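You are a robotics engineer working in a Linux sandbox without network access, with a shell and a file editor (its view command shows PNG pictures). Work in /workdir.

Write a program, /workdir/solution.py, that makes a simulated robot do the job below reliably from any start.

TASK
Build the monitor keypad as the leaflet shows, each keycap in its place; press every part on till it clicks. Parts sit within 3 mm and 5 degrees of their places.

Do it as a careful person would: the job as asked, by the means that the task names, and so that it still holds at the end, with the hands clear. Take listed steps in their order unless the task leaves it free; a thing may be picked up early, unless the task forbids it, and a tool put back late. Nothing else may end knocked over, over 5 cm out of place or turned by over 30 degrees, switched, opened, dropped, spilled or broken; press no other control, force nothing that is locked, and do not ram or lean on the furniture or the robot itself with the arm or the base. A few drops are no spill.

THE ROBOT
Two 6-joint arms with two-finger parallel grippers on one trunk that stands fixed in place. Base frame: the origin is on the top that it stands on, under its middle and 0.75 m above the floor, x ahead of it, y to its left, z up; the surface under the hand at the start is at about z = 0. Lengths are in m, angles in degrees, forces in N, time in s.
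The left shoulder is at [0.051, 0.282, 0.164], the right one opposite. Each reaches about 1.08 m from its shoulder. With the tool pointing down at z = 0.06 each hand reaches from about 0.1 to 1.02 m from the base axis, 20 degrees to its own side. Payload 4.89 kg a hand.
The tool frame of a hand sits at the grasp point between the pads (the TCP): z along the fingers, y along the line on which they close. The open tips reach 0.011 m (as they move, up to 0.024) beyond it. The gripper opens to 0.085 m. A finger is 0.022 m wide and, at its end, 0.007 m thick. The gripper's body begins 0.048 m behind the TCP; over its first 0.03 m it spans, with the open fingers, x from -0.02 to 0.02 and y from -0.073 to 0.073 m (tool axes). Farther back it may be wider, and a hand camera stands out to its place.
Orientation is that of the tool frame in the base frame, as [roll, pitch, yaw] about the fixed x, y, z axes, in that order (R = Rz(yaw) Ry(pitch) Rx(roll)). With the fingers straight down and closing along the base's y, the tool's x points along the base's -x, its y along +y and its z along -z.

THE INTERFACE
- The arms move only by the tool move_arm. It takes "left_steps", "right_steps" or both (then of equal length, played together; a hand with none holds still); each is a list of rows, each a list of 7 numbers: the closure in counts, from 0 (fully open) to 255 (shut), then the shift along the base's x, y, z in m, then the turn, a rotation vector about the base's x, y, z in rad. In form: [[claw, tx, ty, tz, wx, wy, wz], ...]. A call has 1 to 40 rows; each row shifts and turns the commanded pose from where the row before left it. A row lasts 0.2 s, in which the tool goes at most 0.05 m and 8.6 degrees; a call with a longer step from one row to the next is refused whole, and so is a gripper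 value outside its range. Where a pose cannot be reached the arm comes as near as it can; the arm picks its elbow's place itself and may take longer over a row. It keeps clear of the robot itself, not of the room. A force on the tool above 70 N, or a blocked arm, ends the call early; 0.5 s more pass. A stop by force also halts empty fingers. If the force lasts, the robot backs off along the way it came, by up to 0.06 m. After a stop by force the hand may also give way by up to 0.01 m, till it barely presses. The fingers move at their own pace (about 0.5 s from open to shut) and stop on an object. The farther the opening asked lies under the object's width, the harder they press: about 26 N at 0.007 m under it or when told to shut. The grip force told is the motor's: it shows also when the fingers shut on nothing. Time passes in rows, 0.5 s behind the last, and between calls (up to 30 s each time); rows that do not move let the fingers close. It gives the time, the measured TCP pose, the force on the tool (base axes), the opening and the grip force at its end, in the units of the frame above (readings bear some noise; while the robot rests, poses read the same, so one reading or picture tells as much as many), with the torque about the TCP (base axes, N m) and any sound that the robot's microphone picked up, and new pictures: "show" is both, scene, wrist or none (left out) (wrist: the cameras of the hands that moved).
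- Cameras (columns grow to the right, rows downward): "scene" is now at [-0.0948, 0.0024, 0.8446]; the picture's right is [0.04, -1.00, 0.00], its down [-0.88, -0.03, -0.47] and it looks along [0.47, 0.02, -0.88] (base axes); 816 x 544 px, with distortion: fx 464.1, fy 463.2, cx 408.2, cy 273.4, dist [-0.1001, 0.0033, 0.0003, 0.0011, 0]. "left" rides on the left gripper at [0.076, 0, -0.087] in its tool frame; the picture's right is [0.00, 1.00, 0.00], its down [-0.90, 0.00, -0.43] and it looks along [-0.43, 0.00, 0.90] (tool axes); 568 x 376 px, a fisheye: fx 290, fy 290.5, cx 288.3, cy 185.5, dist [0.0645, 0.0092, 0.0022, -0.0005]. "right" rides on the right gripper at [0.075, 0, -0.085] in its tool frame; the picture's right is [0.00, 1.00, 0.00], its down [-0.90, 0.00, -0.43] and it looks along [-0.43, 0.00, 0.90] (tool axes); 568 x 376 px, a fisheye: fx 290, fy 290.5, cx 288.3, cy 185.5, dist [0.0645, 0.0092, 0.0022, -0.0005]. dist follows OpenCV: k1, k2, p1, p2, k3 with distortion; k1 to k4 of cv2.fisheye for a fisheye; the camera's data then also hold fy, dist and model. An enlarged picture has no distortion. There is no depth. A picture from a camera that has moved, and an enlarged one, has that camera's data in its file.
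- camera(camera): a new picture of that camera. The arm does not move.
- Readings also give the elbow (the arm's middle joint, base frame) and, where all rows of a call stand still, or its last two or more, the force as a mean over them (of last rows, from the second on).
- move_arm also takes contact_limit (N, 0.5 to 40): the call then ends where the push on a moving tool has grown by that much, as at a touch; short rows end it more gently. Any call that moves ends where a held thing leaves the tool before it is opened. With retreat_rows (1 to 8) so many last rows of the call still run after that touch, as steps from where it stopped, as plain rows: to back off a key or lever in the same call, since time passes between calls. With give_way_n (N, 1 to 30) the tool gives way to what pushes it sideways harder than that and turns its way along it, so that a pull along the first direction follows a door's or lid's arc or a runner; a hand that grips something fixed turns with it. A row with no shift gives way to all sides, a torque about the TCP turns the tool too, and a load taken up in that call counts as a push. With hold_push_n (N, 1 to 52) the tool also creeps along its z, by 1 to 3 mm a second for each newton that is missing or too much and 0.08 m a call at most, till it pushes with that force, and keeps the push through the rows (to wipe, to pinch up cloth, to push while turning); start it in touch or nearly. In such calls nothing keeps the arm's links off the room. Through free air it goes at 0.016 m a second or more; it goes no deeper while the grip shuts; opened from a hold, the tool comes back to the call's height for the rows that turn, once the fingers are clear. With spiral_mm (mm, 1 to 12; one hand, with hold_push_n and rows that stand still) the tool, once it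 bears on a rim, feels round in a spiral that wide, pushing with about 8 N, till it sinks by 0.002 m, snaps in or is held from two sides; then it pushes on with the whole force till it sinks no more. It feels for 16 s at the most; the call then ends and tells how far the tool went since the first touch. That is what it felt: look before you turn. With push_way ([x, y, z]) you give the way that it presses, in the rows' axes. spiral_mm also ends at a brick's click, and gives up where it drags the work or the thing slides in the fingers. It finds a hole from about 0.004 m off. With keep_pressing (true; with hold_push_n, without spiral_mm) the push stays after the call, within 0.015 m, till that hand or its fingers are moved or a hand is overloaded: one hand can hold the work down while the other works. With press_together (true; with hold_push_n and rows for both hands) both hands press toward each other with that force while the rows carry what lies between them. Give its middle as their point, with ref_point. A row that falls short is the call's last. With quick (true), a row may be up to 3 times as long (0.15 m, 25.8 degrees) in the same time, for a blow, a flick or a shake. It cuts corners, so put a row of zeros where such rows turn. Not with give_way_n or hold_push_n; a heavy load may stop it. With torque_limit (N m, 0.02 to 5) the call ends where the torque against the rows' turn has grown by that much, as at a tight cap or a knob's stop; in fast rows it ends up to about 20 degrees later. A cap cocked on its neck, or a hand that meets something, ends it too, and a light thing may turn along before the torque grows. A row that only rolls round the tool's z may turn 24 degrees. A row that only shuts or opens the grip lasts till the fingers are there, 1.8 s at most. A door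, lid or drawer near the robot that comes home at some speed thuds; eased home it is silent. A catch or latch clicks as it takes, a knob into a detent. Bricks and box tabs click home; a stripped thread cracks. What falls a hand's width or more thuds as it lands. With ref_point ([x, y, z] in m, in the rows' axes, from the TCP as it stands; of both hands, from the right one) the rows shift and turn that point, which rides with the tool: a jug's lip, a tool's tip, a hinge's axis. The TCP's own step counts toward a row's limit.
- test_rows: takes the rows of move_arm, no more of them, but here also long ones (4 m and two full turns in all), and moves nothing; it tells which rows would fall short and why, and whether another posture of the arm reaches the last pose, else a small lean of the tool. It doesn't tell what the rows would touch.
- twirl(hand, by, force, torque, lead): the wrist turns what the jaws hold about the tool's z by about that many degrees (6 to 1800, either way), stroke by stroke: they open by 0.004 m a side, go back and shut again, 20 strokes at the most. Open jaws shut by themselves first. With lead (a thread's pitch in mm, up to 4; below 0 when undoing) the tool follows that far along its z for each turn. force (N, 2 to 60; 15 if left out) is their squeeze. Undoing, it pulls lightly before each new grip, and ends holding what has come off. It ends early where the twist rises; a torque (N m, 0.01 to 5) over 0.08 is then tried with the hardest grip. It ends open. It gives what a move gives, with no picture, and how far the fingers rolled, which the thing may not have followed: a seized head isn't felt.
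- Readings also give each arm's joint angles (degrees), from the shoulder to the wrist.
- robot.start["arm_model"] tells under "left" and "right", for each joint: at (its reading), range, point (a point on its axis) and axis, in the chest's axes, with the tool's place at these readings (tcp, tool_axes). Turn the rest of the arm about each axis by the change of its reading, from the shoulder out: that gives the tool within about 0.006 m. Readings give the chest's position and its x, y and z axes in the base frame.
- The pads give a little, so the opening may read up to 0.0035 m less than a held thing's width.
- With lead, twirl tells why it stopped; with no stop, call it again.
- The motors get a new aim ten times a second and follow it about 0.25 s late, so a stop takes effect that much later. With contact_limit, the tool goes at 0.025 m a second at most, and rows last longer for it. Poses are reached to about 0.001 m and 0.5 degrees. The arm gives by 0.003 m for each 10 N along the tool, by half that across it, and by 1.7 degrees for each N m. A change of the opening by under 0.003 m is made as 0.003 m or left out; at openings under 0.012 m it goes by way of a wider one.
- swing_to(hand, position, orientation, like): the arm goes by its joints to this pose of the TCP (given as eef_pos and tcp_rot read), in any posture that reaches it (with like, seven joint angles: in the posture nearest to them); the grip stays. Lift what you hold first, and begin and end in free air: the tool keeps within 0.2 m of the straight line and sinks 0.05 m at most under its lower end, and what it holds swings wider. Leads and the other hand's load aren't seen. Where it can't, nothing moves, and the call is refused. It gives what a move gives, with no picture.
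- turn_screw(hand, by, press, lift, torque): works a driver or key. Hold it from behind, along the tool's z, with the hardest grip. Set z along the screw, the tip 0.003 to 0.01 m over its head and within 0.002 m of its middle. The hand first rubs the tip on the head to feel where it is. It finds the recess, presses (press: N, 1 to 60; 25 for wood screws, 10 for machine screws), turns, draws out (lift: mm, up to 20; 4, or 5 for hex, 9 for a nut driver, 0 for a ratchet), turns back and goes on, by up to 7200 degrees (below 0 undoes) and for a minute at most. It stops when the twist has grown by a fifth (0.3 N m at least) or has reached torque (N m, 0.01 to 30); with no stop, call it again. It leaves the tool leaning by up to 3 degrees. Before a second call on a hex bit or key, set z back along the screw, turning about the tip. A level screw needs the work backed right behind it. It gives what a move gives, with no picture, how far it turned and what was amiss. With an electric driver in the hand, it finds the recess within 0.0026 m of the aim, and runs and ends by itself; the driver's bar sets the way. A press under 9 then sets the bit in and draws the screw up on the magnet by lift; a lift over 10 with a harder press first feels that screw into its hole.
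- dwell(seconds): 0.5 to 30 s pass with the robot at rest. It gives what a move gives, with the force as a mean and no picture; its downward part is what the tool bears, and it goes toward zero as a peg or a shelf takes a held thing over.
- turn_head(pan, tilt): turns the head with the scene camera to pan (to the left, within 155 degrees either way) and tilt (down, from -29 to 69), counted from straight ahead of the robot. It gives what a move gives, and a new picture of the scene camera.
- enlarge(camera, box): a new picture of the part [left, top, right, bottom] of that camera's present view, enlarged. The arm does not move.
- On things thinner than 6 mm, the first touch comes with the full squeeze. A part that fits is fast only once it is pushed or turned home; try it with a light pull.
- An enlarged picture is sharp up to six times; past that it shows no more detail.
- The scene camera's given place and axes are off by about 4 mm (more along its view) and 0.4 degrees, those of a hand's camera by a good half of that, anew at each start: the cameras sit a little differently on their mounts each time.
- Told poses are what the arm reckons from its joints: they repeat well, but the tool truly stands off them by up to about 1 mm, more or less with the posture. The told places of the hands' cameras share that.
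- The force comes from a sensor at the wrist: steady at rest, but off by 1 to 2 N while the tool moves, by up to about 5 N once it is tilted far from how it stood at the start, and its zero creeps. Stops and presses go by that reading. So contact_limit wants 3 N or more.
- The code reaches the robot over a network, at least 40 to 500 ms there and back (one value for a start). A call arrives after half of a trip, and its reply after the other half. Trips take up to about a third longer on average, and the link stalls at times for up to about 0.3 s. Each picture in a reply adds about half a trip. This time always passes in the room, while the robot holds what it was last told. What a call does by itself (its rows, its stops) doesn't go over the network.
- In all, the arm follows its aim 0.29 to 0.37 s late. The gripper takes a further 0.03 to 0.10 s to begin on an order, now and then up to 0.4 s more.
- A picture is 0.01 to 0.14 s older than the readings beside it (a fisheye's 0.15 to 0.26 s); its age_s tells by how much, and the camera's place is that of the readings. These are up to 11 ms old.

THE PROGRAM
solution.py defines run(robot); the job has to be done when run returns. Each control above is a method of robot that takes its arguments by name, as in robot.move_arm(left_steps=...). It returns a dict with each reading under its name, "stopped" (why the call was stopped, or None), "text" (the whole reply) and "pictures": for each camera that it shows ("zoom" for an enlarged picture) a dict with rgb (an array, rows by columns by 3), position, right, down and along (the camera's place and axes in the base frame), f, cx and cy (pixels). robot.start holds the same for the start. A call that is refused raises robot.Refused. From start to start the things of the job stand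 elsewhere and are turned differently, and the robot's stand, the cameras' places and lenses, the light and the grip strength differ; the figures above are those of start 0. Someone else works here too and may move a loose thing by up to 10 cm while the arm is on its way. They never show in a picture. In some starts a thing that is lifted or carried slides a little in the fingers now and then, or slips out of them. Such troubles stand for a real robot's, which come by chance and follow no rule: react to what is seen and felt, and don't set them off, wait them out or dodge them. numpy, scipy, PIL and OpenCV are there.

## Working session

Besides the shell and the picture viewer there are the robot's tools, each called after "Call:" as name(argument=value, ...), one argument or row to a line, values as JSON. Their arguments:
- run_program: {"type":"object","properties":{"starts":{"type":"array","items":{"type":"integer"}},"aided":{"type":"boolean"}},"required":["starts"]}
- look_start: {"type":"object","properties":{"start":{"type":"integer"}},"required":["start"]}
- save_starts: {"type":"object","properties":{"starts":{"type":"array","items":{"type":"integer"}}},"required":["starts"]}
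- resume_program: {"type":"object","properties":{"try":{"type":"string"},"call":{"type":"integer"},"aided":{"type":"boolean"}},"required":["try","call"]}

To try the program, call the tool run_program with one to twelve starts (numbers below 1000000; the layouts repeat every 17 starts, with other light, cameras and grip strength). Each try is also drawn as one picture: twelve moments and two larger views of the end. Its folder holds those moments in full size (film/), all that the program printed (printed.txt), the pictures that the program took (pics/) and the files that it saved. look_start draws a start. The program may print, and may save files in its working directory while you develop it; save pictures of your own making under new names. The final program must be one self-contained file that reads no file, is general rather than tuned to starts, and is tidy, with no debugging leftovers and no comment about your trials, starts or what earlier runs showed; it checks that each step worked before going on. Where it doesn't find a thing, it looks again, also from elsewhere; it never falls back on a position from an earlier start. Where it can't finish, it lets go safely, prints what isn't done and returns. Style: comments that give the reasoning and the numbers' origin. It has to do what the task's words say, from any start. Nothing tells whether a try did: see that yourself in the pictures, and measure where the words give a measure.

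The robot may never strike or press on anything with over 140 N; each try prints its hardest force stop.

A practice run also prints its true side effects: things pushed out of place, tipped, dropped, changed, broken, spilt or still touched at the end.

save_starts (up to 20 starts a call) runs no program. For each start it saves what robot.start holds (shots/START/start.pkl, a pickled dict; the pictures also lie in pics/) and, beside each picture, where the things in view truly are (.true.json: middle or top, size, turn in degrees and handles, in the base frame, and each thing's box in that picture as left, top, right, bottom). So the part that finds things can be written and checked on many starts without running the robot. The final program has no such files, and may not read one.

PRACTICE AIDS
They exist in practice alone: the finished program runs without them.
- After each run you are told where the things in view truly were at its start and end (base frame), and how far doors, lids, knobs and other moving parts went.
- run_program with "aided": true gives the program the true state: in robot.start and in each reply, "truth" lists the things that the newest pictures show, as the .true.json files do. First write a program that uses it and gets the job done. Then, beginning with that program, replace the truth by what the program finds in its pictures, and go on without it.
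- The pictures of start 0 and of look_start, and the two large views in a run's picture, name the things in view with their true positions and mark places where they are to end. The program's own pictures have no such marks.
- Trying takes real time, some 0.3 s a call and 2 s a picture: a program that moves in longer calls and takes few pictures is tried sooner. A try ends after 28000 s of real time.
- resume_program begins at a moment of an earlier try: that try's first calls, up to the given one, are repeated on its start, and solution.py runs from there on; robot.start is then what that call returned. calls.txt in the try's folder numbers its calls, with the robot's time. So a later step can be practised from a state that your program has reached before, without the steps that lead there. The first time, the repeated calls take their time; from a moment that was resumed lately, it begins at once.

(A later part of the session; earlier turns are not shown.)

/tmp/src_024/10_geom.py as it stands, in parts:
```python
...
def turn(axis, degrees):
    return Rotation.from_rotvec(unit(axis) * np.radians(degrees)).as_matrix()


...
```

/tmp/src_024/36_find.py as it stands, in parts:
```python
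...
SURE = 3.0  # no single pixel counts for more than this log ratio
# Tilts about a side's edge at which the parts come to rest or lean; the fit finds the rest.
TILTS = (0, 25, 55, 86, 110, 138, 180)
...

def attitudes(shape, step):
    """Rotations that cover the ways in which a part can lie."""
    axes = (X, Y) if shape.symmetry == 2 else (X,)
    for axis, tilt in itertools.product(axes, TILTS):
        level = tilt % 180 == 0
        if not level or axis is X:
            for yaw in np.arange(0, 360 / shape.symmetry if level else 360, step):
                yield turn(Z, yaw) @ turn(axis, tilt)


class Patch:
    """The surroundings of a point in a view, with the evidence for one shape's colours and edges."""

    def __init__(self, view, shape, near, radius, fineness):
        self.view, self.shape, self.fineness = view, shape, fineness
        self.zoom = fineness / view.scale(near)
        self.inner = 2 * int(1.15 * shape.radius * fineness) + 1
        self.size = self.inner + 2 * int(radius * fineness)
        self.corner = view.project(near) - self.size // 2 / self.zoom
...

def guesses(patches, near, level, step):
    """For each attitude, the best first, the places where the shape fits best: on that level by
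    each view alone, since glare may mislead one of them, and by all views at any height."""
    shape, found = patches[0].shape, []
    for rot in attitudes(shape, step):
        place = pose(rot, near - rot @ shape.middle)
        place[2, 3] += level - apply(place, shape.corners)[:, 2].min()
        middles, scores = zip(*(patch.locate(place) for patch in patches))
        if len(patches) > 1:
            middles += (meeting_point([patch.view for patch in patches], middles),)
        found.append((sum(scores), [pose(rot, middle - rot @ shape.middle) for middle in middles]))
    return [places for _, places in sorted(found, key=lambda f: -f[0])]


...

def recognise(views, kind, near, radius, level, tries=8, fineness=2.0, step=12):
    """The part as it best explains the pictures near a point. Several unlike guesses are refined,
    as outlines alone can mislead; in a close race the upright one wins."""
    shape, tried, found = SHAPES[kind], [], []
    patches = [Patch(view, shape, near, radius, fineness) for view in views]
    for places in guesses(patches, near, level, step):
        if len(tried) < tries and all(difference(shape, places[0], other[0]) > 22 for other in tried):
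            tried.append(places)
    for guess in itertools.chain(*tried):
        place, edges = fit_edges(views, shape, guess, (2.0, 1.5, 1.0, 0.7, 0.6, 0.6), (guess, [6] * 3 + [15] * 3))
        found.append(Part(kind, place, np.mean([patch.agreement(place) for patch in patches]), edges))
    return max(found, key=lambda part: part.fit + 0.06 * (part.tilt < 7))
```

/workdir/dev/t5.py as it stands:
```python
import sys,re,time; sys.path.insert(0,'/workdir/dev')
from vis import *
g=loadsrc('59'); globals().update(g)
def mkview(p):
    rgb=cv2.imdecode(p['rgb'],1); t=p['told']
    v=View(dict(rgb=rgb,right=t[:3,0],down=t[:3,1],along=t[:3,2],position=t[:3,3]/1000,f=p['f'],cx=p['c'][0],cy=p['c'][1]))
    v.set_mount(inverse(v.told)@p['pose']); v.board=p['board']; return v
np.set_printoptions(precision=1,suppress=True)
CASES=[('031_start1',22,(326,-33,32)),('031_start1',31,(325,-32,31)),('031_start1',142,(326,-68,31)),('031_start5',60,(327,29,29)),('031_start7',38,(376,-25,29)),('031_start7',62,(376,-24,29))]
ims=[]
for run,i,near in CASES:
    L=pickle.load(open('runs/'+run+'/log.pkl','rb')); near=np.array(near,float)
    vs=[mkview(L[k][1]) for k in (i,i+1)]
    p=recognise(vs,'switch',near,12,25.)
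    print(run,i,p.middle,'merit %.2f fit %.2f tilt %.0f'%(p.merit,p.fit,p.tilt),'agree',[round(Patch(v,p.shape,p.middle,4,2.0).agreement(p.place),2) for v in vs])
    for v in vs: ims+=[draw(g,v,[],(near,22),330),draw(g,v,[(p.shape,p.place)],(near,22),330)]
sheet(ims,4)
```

View /tmp/a.png

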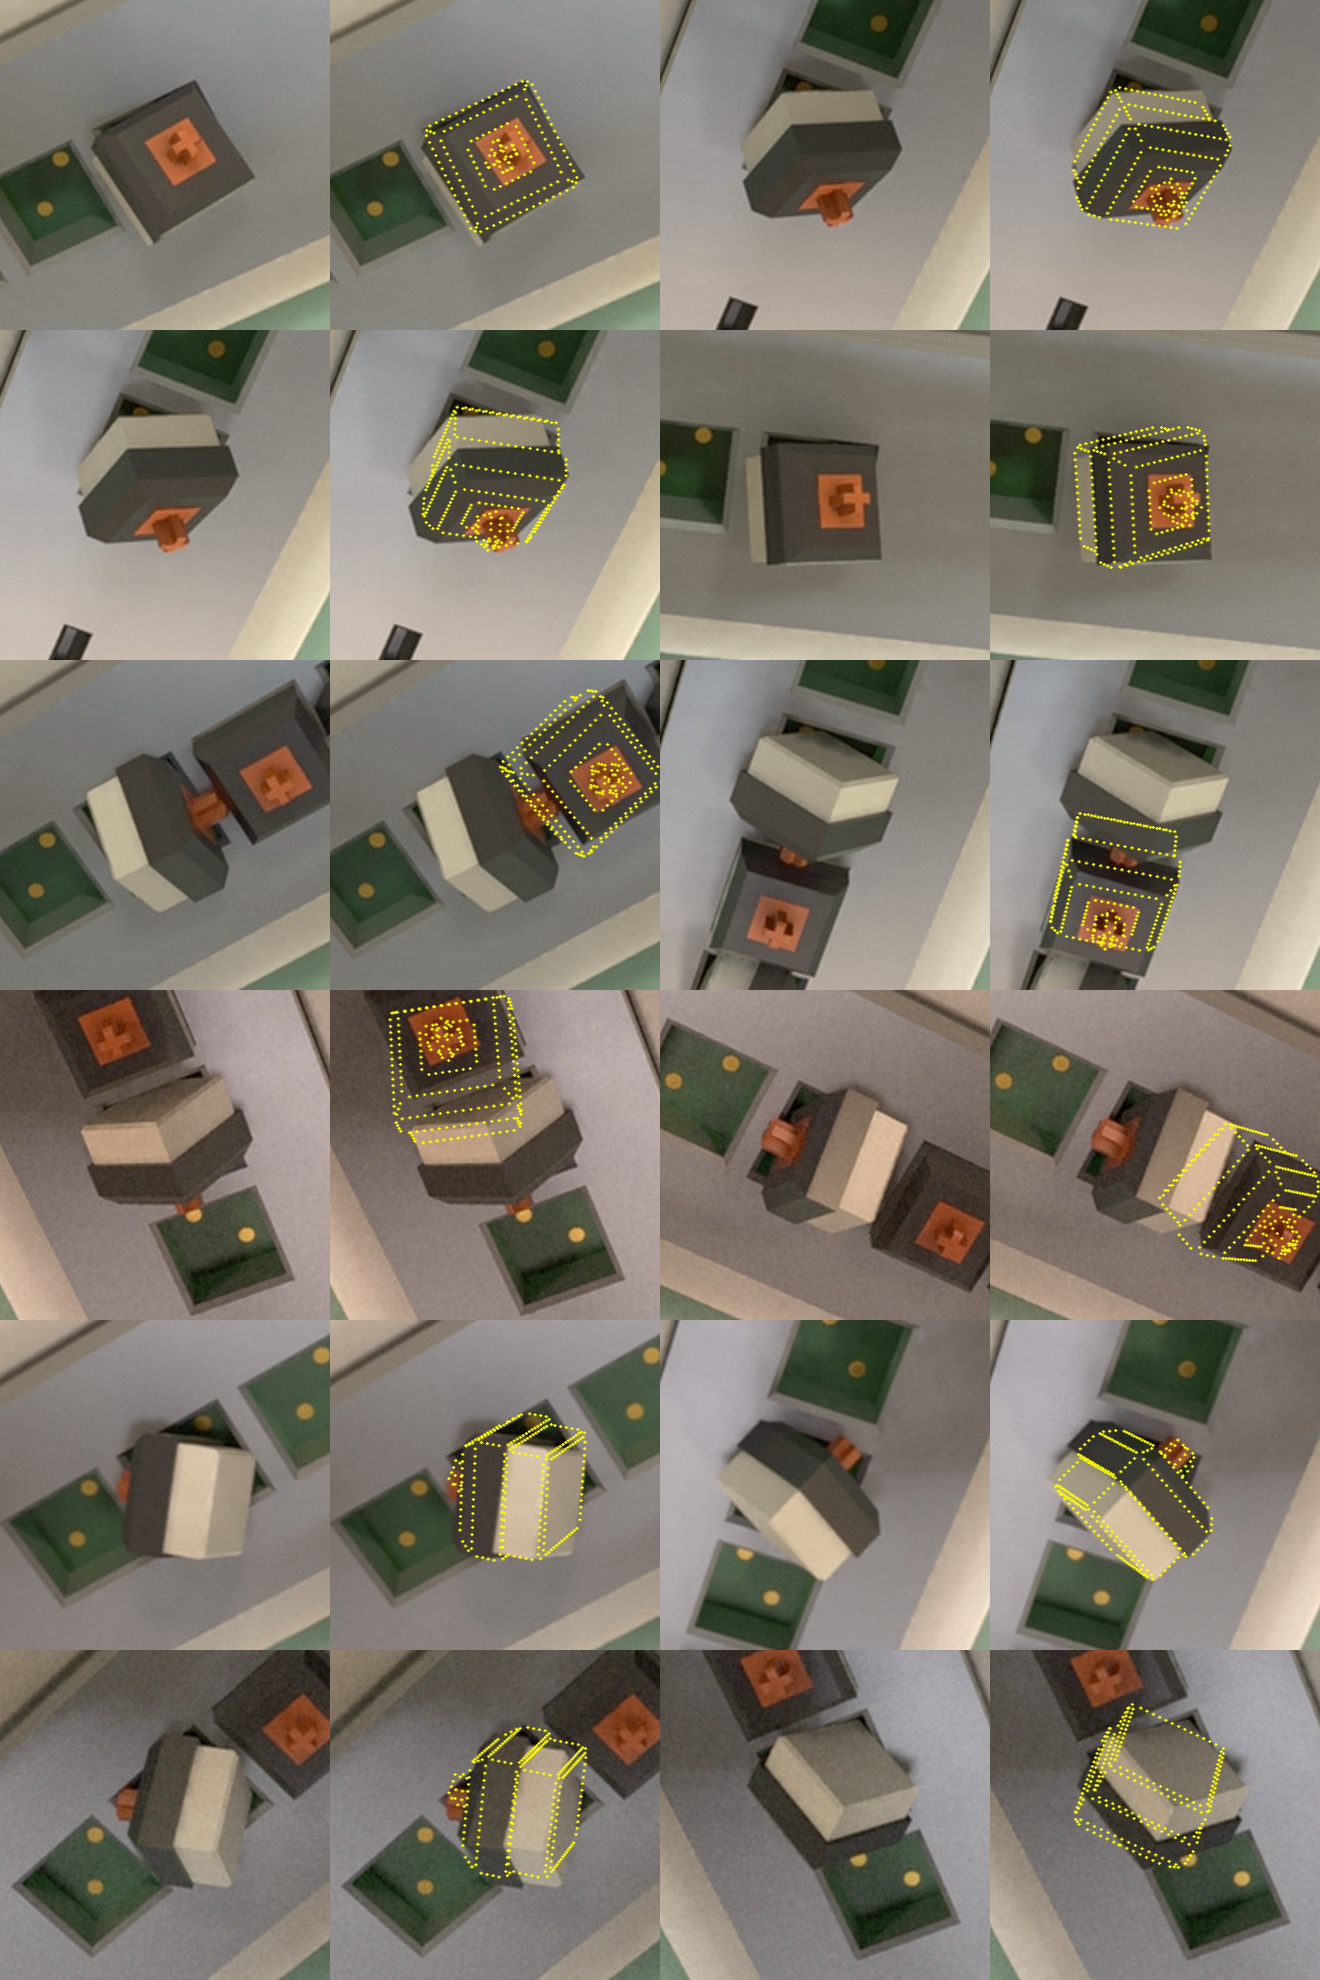

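```bash
cd /workdir; python3 - <<'E'
def rep(a,b):
    global s
    assert s.count(a)==1,(s.count(a),a)
    s=s.replace(a,b)
p='src/36_find.py'; s=open(p).read()
a=s.index('def attitudes('); b=s.index('class Patch')
s=s[:a]+'''def attitudes(shape, step, rolls):
    """Rotations that cover the ways in which a part can lie: in yaws `step` apart, and tilted about
    lines `rolls` apart, which at 90 are its sides' edges."""
    for roll, tilt in itertools.product(np.arange(0, 360 / shape.symmetry, rolls), TILTS):
        level = tilt % 180 == 0
        if not level or roll == 0:
            for yaw in np.arange(0, 360 / shape.symmetry if level else 360, step):
                yield turn(Z, yaw) @ turn(X, tilt) @ turn(Z, roll)


'''+s[b:]
rep("# Tilts about a side's edge at which","# Tilts at which")
rep("def guesses(patches, near, level, step):","def guesses(patches, rotations, near, level):")
rep("for rot in attitudes(shape, step):","for rot in rotations:")
rep("def recognise(views, kind, near, radius, level, tries=8, fineness=2.0, step=12):","def recognise(views, kind, near, radius, level, tries=8, fineness=2.0, step=12, rolls=90):")
rep("guesses(patches, near, level, step):","guesses(patches, attitudes(shape, step, rolls), near, level):")
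open(p,'w').write(s)
E
sed -i "s/p=recognise(vs,'switch',near,12,25.)/t0=time.process_time(); p=recognise(vs,'switch',near,7,23.,tries=14,step=15,rolls=22.5); print(time.process_time()-t0)/" dev/t5.py; python3 dev/t5.py
```

```text
3.1070104790000004
031_start1 22 [326.2 -32.1  30.8] merit 0.17 fit 1.26 tilt 45 agree [np.float64(0.78), np.float64(0.79)]
3.107662209
031_start1 31 [326.1 -32.2  31.3] merit 0.29 fit 1.48 tilt 45 agree [np.float64(0.71), np.float64(0.89)]
3.1898088390000003
031_start1 142 [328.1 -68.3  27.5] merit 0.21 fit 1.14 tilt 88 agree [np.float64(0.75), np.float64(0.5)]
2.902274599
031_start5 60 [327.7  28.6  28.6] merit 0.18 fit 0.95 tilt 86 agree [np.float64(0.57), np.float64(0.28)]
2.931827158999999
031_start7 38 [377.9 -24.2  29.5] merit 0.16 fit 1.04 tilt 116 agree [np.float64(0.48), np.float64(0.65)]
2.9731682090000007
031_start7 62 [376.9 -22.8  28.7] merit 0.15 fit 0.97 tilt 107 agree [np.float64(0.56), np.float64(0.44)]
```

View /tmp/a.png

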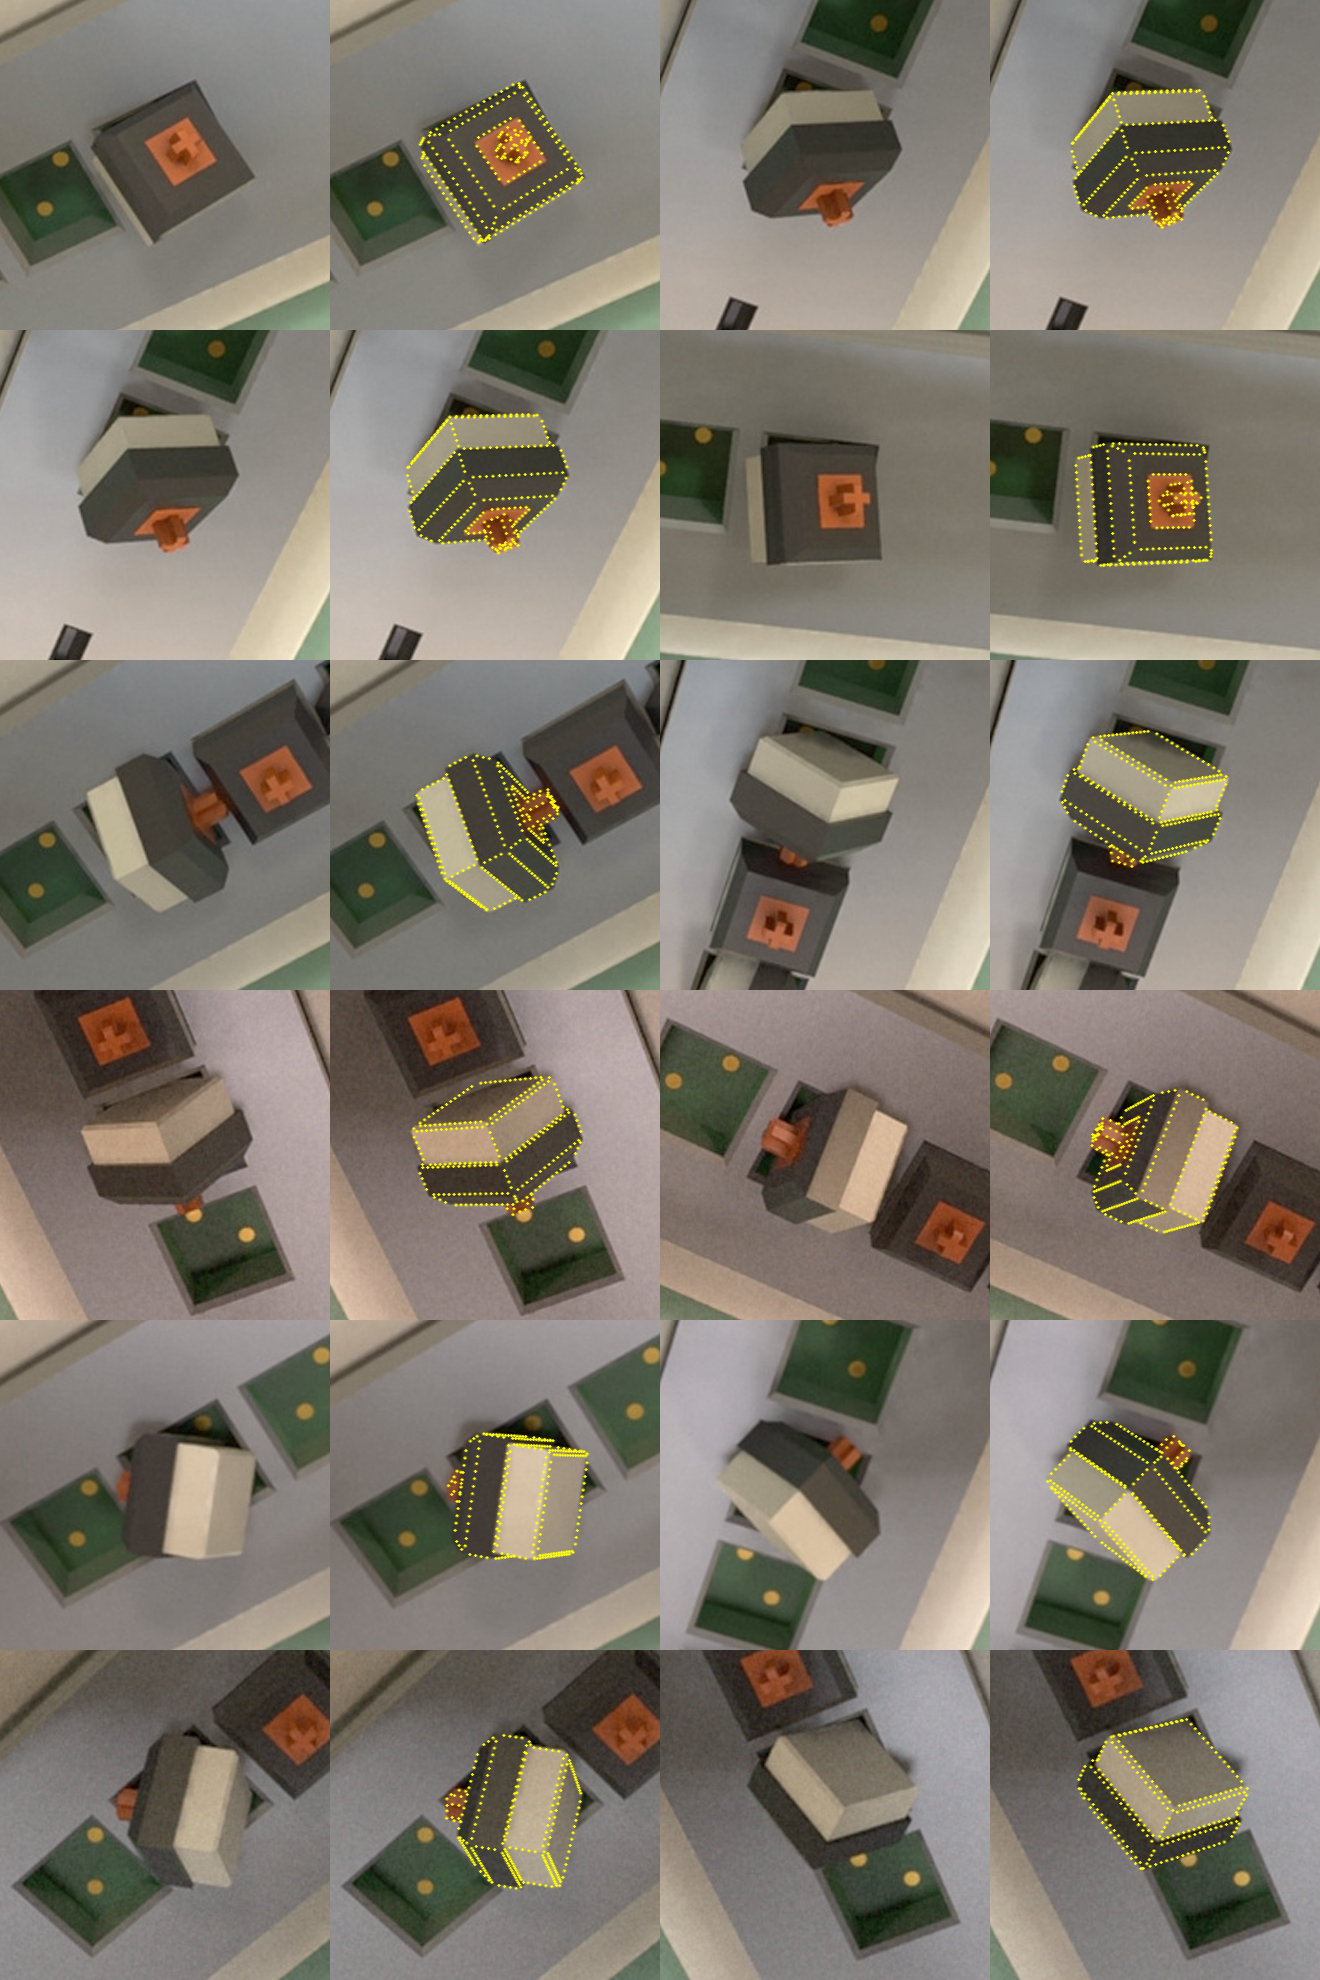

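```bash
cd /workdir; ls; wc -l src/*.py; cat src/00_head.py src/10_geom.py src/20_shapes.py src/25_kit.py
```

```text
dev
pics
runs
shots
solution.py
src
start0
tools
   11 src/00_head.py
   67 src/10_geom.py
   97 src/20_shapes.py
   80 src/25_kit.py
  111 src/30_view.py
   14 src/35_paint.py
  176 src/36_find.py
  119 src/37_survey.py
  167 src/40_arm.py
  177 src/50_room.py
  463 src/60_job.py
 1482 total
import contextlib
import functools
import itertools

import cv2
import numpy as np
from scipy import ndimage
from scipy.optimize import least_squares
from scipy.spatial import ConvexHull
from scipy.spatial.transform import Rotation


# ---------------------------------------------------------------- poses (4 x 4, mm and degrees)

X, Y, Z = np.eye(3)


def pose(rot=None, at=(0, 0, 0)):
    out = np.eye(4)
    out[:3, :3] = np.eye(3) if rot is None else rot
    out[:3, 3] = at
    return out


def turn(axis, degrees):
    return Rotation.from_rotvec(unit(axis) * np.radians(degrees)).as_matrix()


def unit(v):
    v = np.asarray(v, float)
    return v / (np.linalg.norm(v, axis=-1, keepdims=True) + 1e-12)


def inverse(t):
    return pose(t[:3, :3].T, -t[:3, :3].T @ t[:3, 3])


def apply(t, points):
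    return np.asarray(points, float) @ t[:3, :3].T + t[:3, 3]


def shifted(t, by):
    return pose(t[:3, :3], t[:3, 3] + by)


def twist(d):
    """The pose for a shift d[:3] and a rotation vector d[3:] in degrees."""
    return pose(Rotation.from_rotvec(d[3:], degrees=True).as_matrix(), d[:3])


def rotvec(rot):
    return Rotation.from_matrix(rot).as_rotvec(degrees=True)


def angle(a, b):
    return np.degrees(np.arccos(np.clip(unit(a) @ unit(b), -1, 1)))


def swing(a, b):
    """The smallest rotation that takes direction a to direction b."""
    axis = np.cross(a, b)
    if np.linalg.norm(axis) < 1e-9:
        axis = np.cross(a, X if abs(unit(a)[0]) < 0.9 else Y)
    return turn(axis, angle(a, b))


def heading(v):
    return np.degrees(np.arctan2(v[1], v[0]))


def wrap(degrees, period=360.0):
    return (degrees + period / 2) % period - period / 2


def pointing_down(yaw):
    """Fingers straight down; at yaw 0 they close along y with the camera toward the robot."""
    return turn(Z, yaw) @ np.diag([-1.0, 1.0, -1.0])


# ---------------------------------------------------------------- shapes


def rectangle(w, d=None, at=(0, 0)):
    return np.array([[1, 1], [-1, 1], [-1, -1], [1, -1]]) * [w / 2, (d or w) / 2] + at


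def circle(diameter, at=(0, 0), sides=24):
    a = np.arange(sides) * 2 * np.pi / sides
    return np.c_[np.cos(a), np.sin(a)] * diameter / 2 + at


class Solid:
    """A convex body through outlines at rising heights; a single outline makes a flat mark."""

    def __init__(self, colour, *rings, underside=False):
        self.colour, self.flat = colour, len(rings) == 1
        n = len(rings[0][1])
        self.corners = np.vstack([np.c_[outline, np.full(n, z)] for z, outline in rings])
        self.levels = rings[0][0], rings[-1][0]
        ring = np.arange(n)
        if self.flat:
            self.faces = [ring[::-1] if underside else ring]
        else:
            self.faces = [ring[::-1], ring + n * (len(rings) - 1)]
            self.faces += [np.array([i, (i + 1) % n, (i + 1) % n + n, i + n]) + n * k
                           for k in range(len(rings) - 1) for i in range(n)]
        self.normals = unit([np.cross(self.corners[f], self.corners[np.roll(f, -1)]).sum(0)
                             for f in self.faces])
        self.offsets = np.array([m @ self.corners[f[0]] for m, f in zip(self.normals, self.faces)])

    def edge_samples(self, pitch):
        """Rows of: point, direction, both adjoining normals, and 1 on a rounded side, whose
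        edges show only as its outline."""
        sides = {}
        for normal, face in zip(self.normals, self.faces):
            for i, j in zip(face, np.roll(face, -1)):
                sides.setdefault((min(i, j), max(i, j)), []).append(normal)
        rows = []
        for (i, j), normals in sides.items():
            a, b = self.corners[i], self.corners[j]
            rounded = not self.flat and len(self.faces[0]) > 8 and a[2] != b[2]
            count = max(1, int(np.linalg.norm(b - a) / pitch))
            for s in (np.arange(count) + 1) / (count + 1):
                rows.append([*(a + s * (b - a)), *unit(b - a), *normals[0], *normals[-1], rounded])
        return np.array(rows, float)

    def hides(self, points, eye):
        """Which of the points lie behind this body, seen from the eye."""
        height = points @ self.normals.T - self.offsets + 0.05
        rate = (eye - points) @ self.normals.T
        with np.errstate(divide="ignore", invalid="ignore"):
            crossing = -height / rate
        enter = np.where(rate < 0, crossing, 0).max(1)
        leave = np.where(rate >= 0, crossing, 1).min(1)
        return np.maximum(enter, 0) < leave

    def distance(self, points):
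        """Distance from the body: exact in front of a face, too small beyond an edge."""
        return (points @ self.normals.T - self.offsets).max(-1)


class Shape:
    """Solids stacked along z, with the origin in the middle of the underside."""

    def __init__(self, solids, symmetry=1, pitch=1.0):
        self.solids, self.symmetry = solids, symmetry
        self.bodies = [s for s in solids if not s.flat]
        self.corners = np.vstack([s.corners for s in self.bodies or solids])
        self.middle = (self.corners.min(0) + self.corners.max(0)) / 2
        self.radius = np.linalg.norm(self.corners - self.middle, axis=1).max()
        self.edges = np.vstack([s.edge_samples(pitch) for s in solids])
        self.colours = sorted({s.colour for s in solids})

    def visible_edges(self, eye):
        points, to_eye = self.edges[:, :3], eye - self.edges[:, :3]
        first = (self.edges[:, 6:9] * to_eye).sum(1) > 0
        second = (self.edges[:, 9:12] * to_eye).sum(1) > 0
        seen = np.where(self.edges[:, 12] > 0, first ^ second, first | second)
        seen[seen] = ~self.hides(points[seen], eye)
        return self.edges[seen, :3], self.edges[seen, 3:6]

    def hides(self, points, eye):
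        hidden = np.zeros(len(points), bool)
        for body in self.bodies:
            hidden |= body.hides(points, eye)
        return hidden

    def distance(self, points):
        return np.min([body.distance(points) for body in self.bodies], axis=0)


def box(colour, size, at=(0, 0, 0)):
    outline = rectangle(size[0], size[1], at[:2])
    return Solid(colour, (at[2], outline), (at[2] + size[2], outline))


# ---------------------------------------------------------------- the kit, measured with the hand cameras


def mark(colour, z, outline, underside=False):
    return Solid(colour, (z, outline), underside=underside)


def keycap(colour, *symbol):
    shell = Solid(colour, (0, rectangle(18)), (3.7, rectangle(18)), (9.6, rectangle(14.2)))
    socket = mark("dim " + colour, -0.02, rectangle(5.9), underside=True)
    return Shape([shell, socket] + [mark(ink, 9.7, outline) for ink, outline in symbol], symmetry=4)


SHAPES = {
    "switch": Shape([Solid("white", (0, rectangle(13)), (0.5, rectangle(14)), (5.5, rectangle(14))),
                     Solid("black", (5.5, rectangle(15.6)), (9.6, rectangle(15.6)), (12.1, rectangle(12.4))),
                     mark("orange", 12.2, rectangle(7)),
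                     box("orange", (4, 1.25, 3.7), (0, 0, 12.3)),
                     box("orange", (1.25, 4, 3.7), (0, 0, 12.3))], symmetry=4),
    "display": Shape([box("gold", (9.7, 2.3, 5.5)), box("navy", (35.6, 15.6, 8.6), (0, 0, 5.7)),
                      mark("black", 14.6, rectangle(30, 11))], symmetry=2),
    "knob": Shape([Solid("black", (0, circle(20.1)), (11, circle(20.1)), (15.3, circle(19.4))),
                   mark("silver", 15.7, circle(16.2))], symmetry=24),
    "yellow": keycap("yellow", ("black", circle(3.5, sides=12)),
                     *[("dim yellow", rectangle(1.7, 0.8, (3.7, 0)) @ turn(Z, a)[:2, :2]) for a in range(0, 360, 45)]),
    "blue": keycap("blue", ("white", rectangle(8.2)), ("blue", rectangle(5.8))),
    "green": keycap("green", *[("white", rectangle(3, at=(x, y))) for x in (-2, 2) for y in (-2, 2)]),
    "red": keycap("red", ("white", circle(8.2, sides=16)), ("red", circle(5.8, sides=16))),
}
CAPS = ("yellow", "blue", "green", "red")


# The case's frame lies in the middle of its top plate, with x toward the knob's shaft.
PLATE = 25.0                # the plate's height over the table
BOARD_TOP = -18.0
WELLS = [-22 + 19.1 * k for k in range(4)]
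SLOT, SHAFT = -56.0, 63.0
SCREWS = Shape([mark("dark", 0.1, circle(4, (x, y), 16)) for x in (-75, 75) for y in (-17, 17)])
HOLES = [rectangle(16.1, at=(x, 0)) for x in WELLS] + [rectangle(12, 4.4, (SLOT, 0))]
TABLE = box("grey", (4000, 4000, 30), (0, 0, -PLATE - 30))
BOARD = box("board", (640, 320, 7), (0, 0, -PLATE))
CASE = box("grey", (160, 44, 18), (0, 0, BOARD_TOP))
NEST = [box("grey", (128, 69.5, 12.5), (0, 0, BOARD_TOP)), box("grey", (185.5, 31, 12.5), (0, 0, BOARD_TOP))]
HOLDERS = [box("pink", (28, 28, 8), (x, y, BOARD_TOP)) for x in (-175, -235) for y in (0, 60)]
HOLDERS.append(box("pink", (24, 16, 8), (-205, -80, BOARD_TOP)))
# The leaflet stands just behind the board and leans back.
LEAFLET = Solid("paper", (-PLATE, rectangle(430, 150, (0, 245))), (245, rectangle(430, 15, (0, 312))))
# Cartons stand in a row beside the leaflet, and the bench has walls at its ends and behind them.
SURROUNDINGS = [box("card", (1200, 200, 60), (0, 350, -PLATE)), box("wall", (1200, 400, 900), (0, 570, -PLATE))]
SURROUNDINGS += [box("wall", (400, 1200, 900), (x, 0, -PLATE)) for x in (-790, 790)]

# For each part: its width between the pads, the height of the middle of the faces that the pads
# take, and the height of the fingertips, which must end above the plate when the part is home.
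GRIPS = {"switch": (15.6, 7.5, 6.5), "display": (15.6, 10.0, 7.8), "knob": (20.0, 6.0, 3.0),
         **{cap: (18.0, 1.85, 0.5) for cap in CAPS}}


class Step:
    """One part to mount. Its foot meets the case or the switch at height `mouth` and is home at
    `home`. The hand's camera hangs over the nearer end of the case, to see the screws there, and
    the pads, which are wider than a key, stand off toward the keys that are still to come."""

    def __init__(self, kind, x, mouth, home, on=None):
        self.kind, self.x, self.travel, self.on = kind, x, mouth - home, on
        self.end = -1 if x < 0 else 1
        self.seat = pose(turn(Z, 90 + 90 * self.end), (x, 0, home))
        self.offset = 2 * self.end if x in WELLS else 0
        self.top = home + SHAPES[kind].corners[:, 2].max()

    def __str__(self):
        name = self.kind + " keycap" * (self.kind in CAPS)
        return name + (f" at key {WELLS.index(self.x) + 1}" if self.x in WELLS else "")


# The leaflet's order, with the keys counted from the display.
SWITCH_STEPS = [Step("switch", x, 0, -5.5) for x in WELLS]
STEPS = (SWITCH_STEPS + [Step("display", SLOT, 0, -5.5)]
         + [Step(cap, s.x, 10.5, 6.7, on=s) for cap, s in zip(CAPS, SWITCH_STEPS)]
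         + [Step("knob", SHAFT, 12, 1.9)])
```

```bash
cd /workdir; cat src/30_view.py src/35_paint.py src/36_find.py
```

```text
# ---------------------------------------------------------------- pictures and fitting


def camera_pose(picture):
    axes = np.array([picture["right"], picture["down"], picture["along"]], float).T
    return pose(Rotation.from_matrix(axes).as_matrix(), 1000 * np.asarray(picture["position"]))


class View:
    """An enlarged picture, which is a pinhole camera's. `mount` corrects the camera's told pose."""

    def __init__(self, picture, mount=None, told=None):
        self.rgb = np.asarray(picture["rgb"], np.float32)
        self.told = camera_pose(picture) if told is None else told
        self.f, self.centre = picture["f"], np.array([picture["cx"], picture["cy"]])
        self.size = np.array(self.rgb.shape[1::-1])
        # The root evens out the grain and lifts the faint edges between dark faces.
        self.tones = cv2.GaussianBlur(np.sqrt(self.rgb + 4), (0, 0), 1.0)
        self.set_mount(np.eye(4) if mount is None else mount)

    def set_mount(self, mount):
        self.pose = self.told @ mount
        self.eye = self.pose[:3, 3]

    def project(self, points):
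        local = (np.asarray(points, float) - self.eye) @ self.pose[:3, :3]
        return self.f * local[..., :2] / local[..., 2:] + self.centre

    def on_level(self, pixel, z):
        ray = self.pose[:3, :3] @ np.r_[(pixel - self.centre) / self.f, 1]
        return self.eye + ray * (z - self.eye[2]) / ray[2]

    def scale(self, point):
        """Pixels to the millimetre at that point."""
        return self.f / ((point - self.eye) @ self.pose[:3, 2])

    def inside(self, pixels, margin=0):
        return ((pixels > margin) & (pixels < self.size - 1 - margin)).all(-1)


def match_edges(view, shape, place, reach, hiding=()):
    """Pairs the shape's visible edge points with the nearest edges of the picture, up to
    `reach` mm away. Gives the points, the lines' normals and places, and the weights."""
    points, ways = shape.visible_edges(apply(inverse(place), view.eye))
    world = apply(place, points)
    scale = view.scale(apply(place, shape.middle))
    span = max(3.0, reach * scale)
    pixels = view.project(world)
    along = view.project(world + 0.1 * ways @ place[:3, :3].T) - pixels
    keep = view.inside(pixels, span + 2) & (np.linalg.norm(along, axis=1) > 0.025 * scale)
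    for other, other_place in hiding:
        back = inverse(other_place)
        keep &= ~other.hides(apply(back, world), apply(back, view.eye))
    points, pixels, along = points[keep], pixels[keep], unit(along[keep])
    normals = along[:, ::-1] * [1, -1]
    if not len(points):
        return points, normals, np.zeros(0), np.zeros(0)
    step = max(0.5, span / 16)
    offsets = np.arange(-np.ceil(span / step) - 2, np.ceil(span / step) + 3) * step
    lines = pixels[:, None] + offsets[:, None] * normals[:, None]
    profile = sum(cv2.remap(view.tones, np.float32(lines + side * scale * along[:, None]), None,
                            cv2.INTER_LINEAR, borderMode=cv2.BORDER_REPLICATE)
                  for side in (-0.3, -0.15, 0, 0.15, 0.3)) / 5
    slope = np.linalg.norm(profile[:, 2:] - profile[:, :-2], axis=2) / (2 * step)
    left, mid, right = slope[:, :-2], slope[:, 1:-1], slope[:, 2:]
    floor = 0.03 + np.percentile(slope, 35) * 2
    # Strength counts only up to a point, so that a faint edge nearby beats a bold one far off.
    merit = mid ** 2 / (mid ** 2 + floor ** 2) * (mid >= left) * (mid > right)
    best = (merit * mid ** 0.25 * np.exp(-(offsets[2:-2] / span) ** 2)).argmax(1)
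    at = np.arange(len(points)), best
    peak = (left[at] - right[at]) / (2 * np.minimum(left[at] - 2 * mid[at] + right[at], -1e-6))
    found = offsets[2:-2][best] + np.clip(peak, -1, 1) * step
    return points, normals, (pixels * normals).sum(1) + found, merit[at] ** 2


def fit_edges(views, shape, place, reaches=(1.6, 1.0, 0.6, 0.35, 0.35), prior=None, hiding=()):
    """Moves the shape till its edges lie on those of the pictures. `prior` is the expected pose
    with its spread along and about the shape's own axes. Gives the pose and the share of the
    edges that the pictures bear out."""
    centre = pose(at=shape.middle)
    expected, spread = prior or (place, [30] * 6)
    stiffness = 1 / np.asarray(spread, float)
    support = 0.0
    for reach in reaches:
        matches = [(view, *match_edges(view, shape, place, reach, hiding)) for view in views]
        if sum(len(m[1]) for m in matches) < 12:
            return place, 0.0
        for _ in range(3):
            rows, errors, weights, limits = [], [], [], []
            for view, points, normals, lines, weight in matches:
                to_camera = inverse(view.pose) @ place
                local = apply(to_camera, points)
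                flat = (normals * local[:, :2]).sum(1) / local[:, 2]
                pull = np.c_[normals, -flat] @ to_camera[:3, :3]
                rows.append(np.c_[pull, np.radians(np.cross(points - shape.middle, pull))])
                errors.append(((lines - normals @ view.centre) / view.f - flat) * local[:, 2])
                weights.append(weight)
                limits.append(np.maximum(reach / 4, 0.6 * local[:, 2] / view.f))
            rows, errors, limits = np.vstack(rows), np.hstack(errors), np.hstack(limits)
            weights = np.hstack(weights) / (1 + (errors / limits) ** 2) ** 2
            support = np.mean(weights > 0.15)
            # Neighbouring samples share their errors: each counts as good to four times the limit.
            weights = weights / (4 * limits) ** 2
            off = inverse(place @ centre) @ expected @ centre
            off = np.r_[off[:3, 3], rotvec(off[:3, :3])]
            step = np.linalg.solve((rows.T * weights) @ rows + np.diag(stiffness ** 2),
                                   (rows.T * weights) @ errors + stiffness ** 2 * off)
            place = place @ centre @ twist(step) @ inverse(centre)
    return place, support


def paint(view, shape, place, corner, zoom, size):
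    """The shape as the view would show it, as numbers of its colours (from 1; 0 is the ground).
    The drawing begins at pixel `corner` of the view and has `zoom` pixels to each of its own."""
    eye = apply(inverse(place), view.eye)
    labels = np.zeros((size, size), np.uint8)
    # The solids are stacked, so the order of their heights is also their order in depth.
    for solid in sorted(shape.solids, key=lambda s: -max(s.levels[0] - eye[2], eye[2] - s.levels[1])):
        if solid.flat and solid.normals[0] @ eye < solid.offsets[0]:
            continue
        outline = np.int32(16 * zoom * (view.project(apply(place, solid.corners)) - corner))
        cv2.fillConvexPoly(labels, cv2.convexHull(outline), 1 + shape.colours.index(solid.colour), shift=4)
    return labels


# Colours as log brightness, log red/green and log blue/green, less those of the green board in the
# same picture, which takes out the light and the camera's cast. Each has a mean and a spread.
PART_COLOURS = {
    "black": ((-1.2, 0.24, 0.04), (0.33, 0.09, 0.10)),
    "white": ((0.1, 0.26, 0.0), (0.38, 0.07, 0.11)),
    "silver": ((0.05, 0.29, 0.05), (0.35, 0.05, 0.07)),
    "orange": ((-0.65, 0.93, -0.38), (0.38, 0.16, 0.22)),
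    "gold": ((-0.5, 0.5, -0.6), (0.45, 0.12, 0.25)),
    "navy": ((-0.7, -0.07, 0.5), (0.35, 0.08, 0.14)),
    "yellow": ((-0.45, 0.46, -1.05), (0.38, 0.08, 0.28)),
    "blue": ((-0.6, -0.2, 0.57), (0.35, 0.10, 0.13)),
    "green": ((-0.8, -0.4, -0.46), (0.35, 0.11, 0.13)),
    "red": ((-0.7, 1.17, -0.05), (0.35, 0.18, 0.12)),
}
PART_COLOURS.update({"dim " + c: (np.subtract(PART_COLOURS[c][0], (0.5, 0, 0)), (0.5, 0.2, 0.3)) for c in CAPS})
# With the share that each takes of the surroundings.
GROUND_COLOURS = [
    (0.5, (-0.1, 0.01, 0.0), (0.3, 0.04, 0.06)),      # board
    (0.3, (-0.05, 0.26, 0.09), (0.3, 0.04, 0.06)),    # table, case and its nest
    (0.03, (-0.2, 0.52, 0.13), (0.4, 0.06, 0.06)),    # pink holders
    (0.05, (-0.8, 0.45, 0.0), (0.25, 0.05, 0.06)),    # the robot's brown pad
]
TELLING_COLOURS = {"switch": ("black", "orange"), "display": ("navy",), "knob": ("black",),
                   **{c: (c,) for c in CAPS}}
SURE = 3.0  # no single pixel counts for more than this log ratio
# Tilts at which the parts come to rest or lean; the fit finds the rest.
TILTS = (0, 25, 55, 86, 110, 138, 180)


def log_colour(rgb):
    logs = np.log(rgb + 6)
    return np.stack([logs.mean(-1), logs[..., 0] - logs[..., 1], logs[..., 2] - logs[..., 1]], -1)


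def board_colour(rgb):
    """The green board's colour in this picture, or None if too little of it shows."""
    colours = log_colour(cv2.resize(rgb, None, fx=0.125, fy=0.125, interpolation=cv2.INTER_AREA))
    green = (colours[..., 1] < -0.05) & (colours[..., 1] > -0.4) & (np.abs(colours[..., 2] + 0.2) < 0.18)
    return np.median(colours[green], axis=0) if green.mean() > 0.1 else None


def density(colours, mean, spread):
    """A bell with long tails, for glare and coloured shadows."""
    far = (((colours - np.float32(mean)) / np.float32(spread)) ** 2).sum(-1)
    return (1 + far / 8) ** -5.5 / (15 * np.prod(spread))


def ground_density(colours):
    return 0.02 + sum(share * density(colours, *colour) for share, *colour in GROUND_COLOURS)


def evidence(rgb, board, names):
    """For each named colour, how much likelier every pixel is that colour than the surroundings.
    White is never sure, as the table looks much the same in a warm light."""
    colours = log_colour(rgb) - np.float32(board)
    ground = ground_density(colours)
    return [np.float32(np.clip(np.log(density(colours, *PART_COLOURS[n]) / ground), -SURE, 0.7 if n == "white" else SURE))
            for n in names]


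def attitudes(shape, step, rolls):
    """Rotations that cover the ways in which a part can lie: in yaws `step` apart, and tilted about
    lines `rolls` apart, which at 90 are its sides' edges."""
    for roll, tilt in itertools.product(np.arange(0, 360 / shape.symmetry, rolls), TILTS):
        level = tilt % 180 == 0
        if not level or roll == 0:
            for yaw in np.arange(0, 360 / shape.symmetry if level else 360, step):
                yield turn(Z, yaw) @ turn(X, tilt) @ turn(Z, roll)


class Patch:
    """The surroundings of a point in a view, with the evidence for one shape's colours and edges."""

    def __init__(self, view, shape, near, radius, fineness):
        self.view, self.shape, self.fineness = view, shape, fineness
        self.zoom = fineness / view.scale(near)
        self.inner = 2 * int(1.15 * shape.radius * fineness) + 1
        self.size = self.inner + 2 * int(radius * fineness)
        self.corner = view.project(near) - self.size // 2 / self.zoom
        warp = np.c_[np.eye(2), -self.corner] * self.zoom
        soft = cv2.GaussianBlur(view.rgb, (0, 0), max(0.6, 0.4 / self.zoom))
        rgb = cv2.warpAffine(soft, warp, (self.size,) * 2, borderMode=cv2.BORDER_REPLICATE)
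        shown = cv2.warpAffine(np.ones(soft.shape[:2], np.float32), warp, (self.size,) * 2) > 0.99
        self.maps = [m * shown for m in evidence(rgb, view.board, shape.colours)]
        # Edges are far steeper than the soft shadows, which stay under 0.5 in root tones a mm.
        slope = sum(g ** 2 for g in np.gradient(np.sqrt(rgb + 4), axis=(0, 1))).sum(2) * fineness ** 2
        self.outlines = cv2.GaussianBlur(slope / (slope + 1), (0, 0), 0.5 * fineness) - 0.25

    def locate(self, place):
        """Where on its level the shape's middle is best put, and the evidence for it there."""
        middle = apply(place, self.shape.middle)
        corner = self.view.project(middle) - self.inner // 2 / self.zoom
        labels = paint(self.view, self.shape, place, corner, self.zoom, self.inner)
        borders = cv2.morphologyEx(labels, cv2.MORPH_GRADIENT, np.ones((2, 2))) > 0
        total = sum(cv2.matchTemplate(m, np.float32(labels == i + 1), cv2.TM_CCORR) for i, m in enumerate(self.maps))
        total += cv2.matchTemplate(self.outlines, np.float32(borders), cv2.TM_CCORR) * 5 * self.fineness
        _, score, _, at = cv2.minMaxLoc(total)
        return self.view.on_level(self.corner + (np.array(at) + self.inner // 2) / self.zoom, middle[2]), score

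    def agreement(self, place):
        """The evidence within the shape's outline, less the edges there that the shape does not
        account for, as a share of what an upright part could give."""
        labels = paint(self.view, self.shape, place, self.corner, self.zoom, self.size)
        total = sum(m[labels == i + 1].sum() for i, m in enumerate(self.maps))
        points, _ = self.shape.visible_edges(apply(inverse(place), self.view.eye))
        for pixel in (self.view.project(apply(place, points)) - self.corner) * self.zoom:
            cv2.circle(labels, np.int32(16 * pixel), int(16 * 1.3 * self.fineness), 0, -1, shift=4)
        total -= 2 * SURE * np.maximum(self.outlines[labels > 0], 0).sum()
        footprint = np.prod(np.ptp(self.shape.corners, axis=0)[:2])
        return total / (SURE * footprint * self.fineness ** 2)


def meeting_point(views, points):
    """The point nearest to the lines of sight through the points, one for each view. Their mean
    decides only what the lines leave open."""
    normal, aim = 0.02 * np.eye(3), 0.02 * np.mean(points, axis=0)
    for view, point in zip(views, points):
        ray = unit(point - view.eye)
        across = np.eye(3) - np.outer(ray, ray)
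        normal, aim = normal + across, aim + across @ point
    return np.linalg.solve(normal, aim)


def guesses(patches, rotations, near, level):
    """For each attitude, the best first, the places where the shape fits best: on that level by
    each view alone, since glare may mislead one of them, and by all views at any height."""
    shape, found = patches[0].shape, []
    for rot in rotations:
        place = pose(rot, near - rot @ shape.middle)
        place[2, 3] += level - apply(place, shape.corners)[:, 2].min()
        middles, scores = zip(*(patch.locate(place) for patch in patches))
        if len(patches) > 1:
            middles += (meeting_point([patch.view for patch in patches], middles),)
        found.append((sum(scores), [pose(rot, middle - rot @ shape.middle) for middle in middles]))
    return [places for _, places in sorted(found, key=lambda f: -f[0])]


def difference(shape, a, b):
    """The angle between two poses of a shape, given its symmetry."""
    return min(np.linalg.norm(rotvec(a[:3, :3].T @ b[:3, :3] @ turn(Z, 360 * k / shape.symmetry)))
               for k in range(shape.symmetry))


class Part:
    """A part that was seen, with its agreement in colour and in edges."""

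    def __init__(self, kind, place, agreement=1.0, edges=1.0):
        self.kind, self.shape, self.place, self.fit = kind, SHAPES[kind], place, agreement + edges
        # Colour alone is had by any large thing of that colour, and a quarter of the edges by chance.
        self.merit = np.clip(agreement + 0.2, 0, 0.7) * max(edges - 0.25, 0)

    @property
    def middle(self):
        return apply(self.place, self.shape.middle)

    @property
    def tilt(self):
        return angle(self.place[:3, 2], Z)

    def near(self, point, distance):
        return np.linalg.norm((self.middle - point)[:2]) < distance


def recognise(views, kind, near, radius, level, tries=8, fineness=2.0, step=12, rolls=90):
    """The part as it best explains the pictures near a point. Several unlike guesses are refined,
    as outlines alone can mislead; in a close race the upright one wins."""
    shape, tried, found = SHAPES[kind], [], []
    patches = [Patch(view, shape, near, radius, fineness) for view in views]
    for places in guesses(patches, attitudes(shape, step, rolls), near, level):
        if len(tried) < tries and all(difference(shape, places[0], other[0]) > 22 for other in tried):
            tried.append(places)
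    for guess in itertools.chain(*tried):
        place, edges = fit_edges(views, shape, guess, (2.0, 1.5, 1.0, 0.7, 0.6, 0.6), (guess, [6] * 3 + [15] * 3))
        found.append(Part(kind, place, np.mean([patch.agreement(place) for patch in patches]), edges))
    return max(found, key=lambda part: part.fit + 0.06 * (part.tilt < 7))
```

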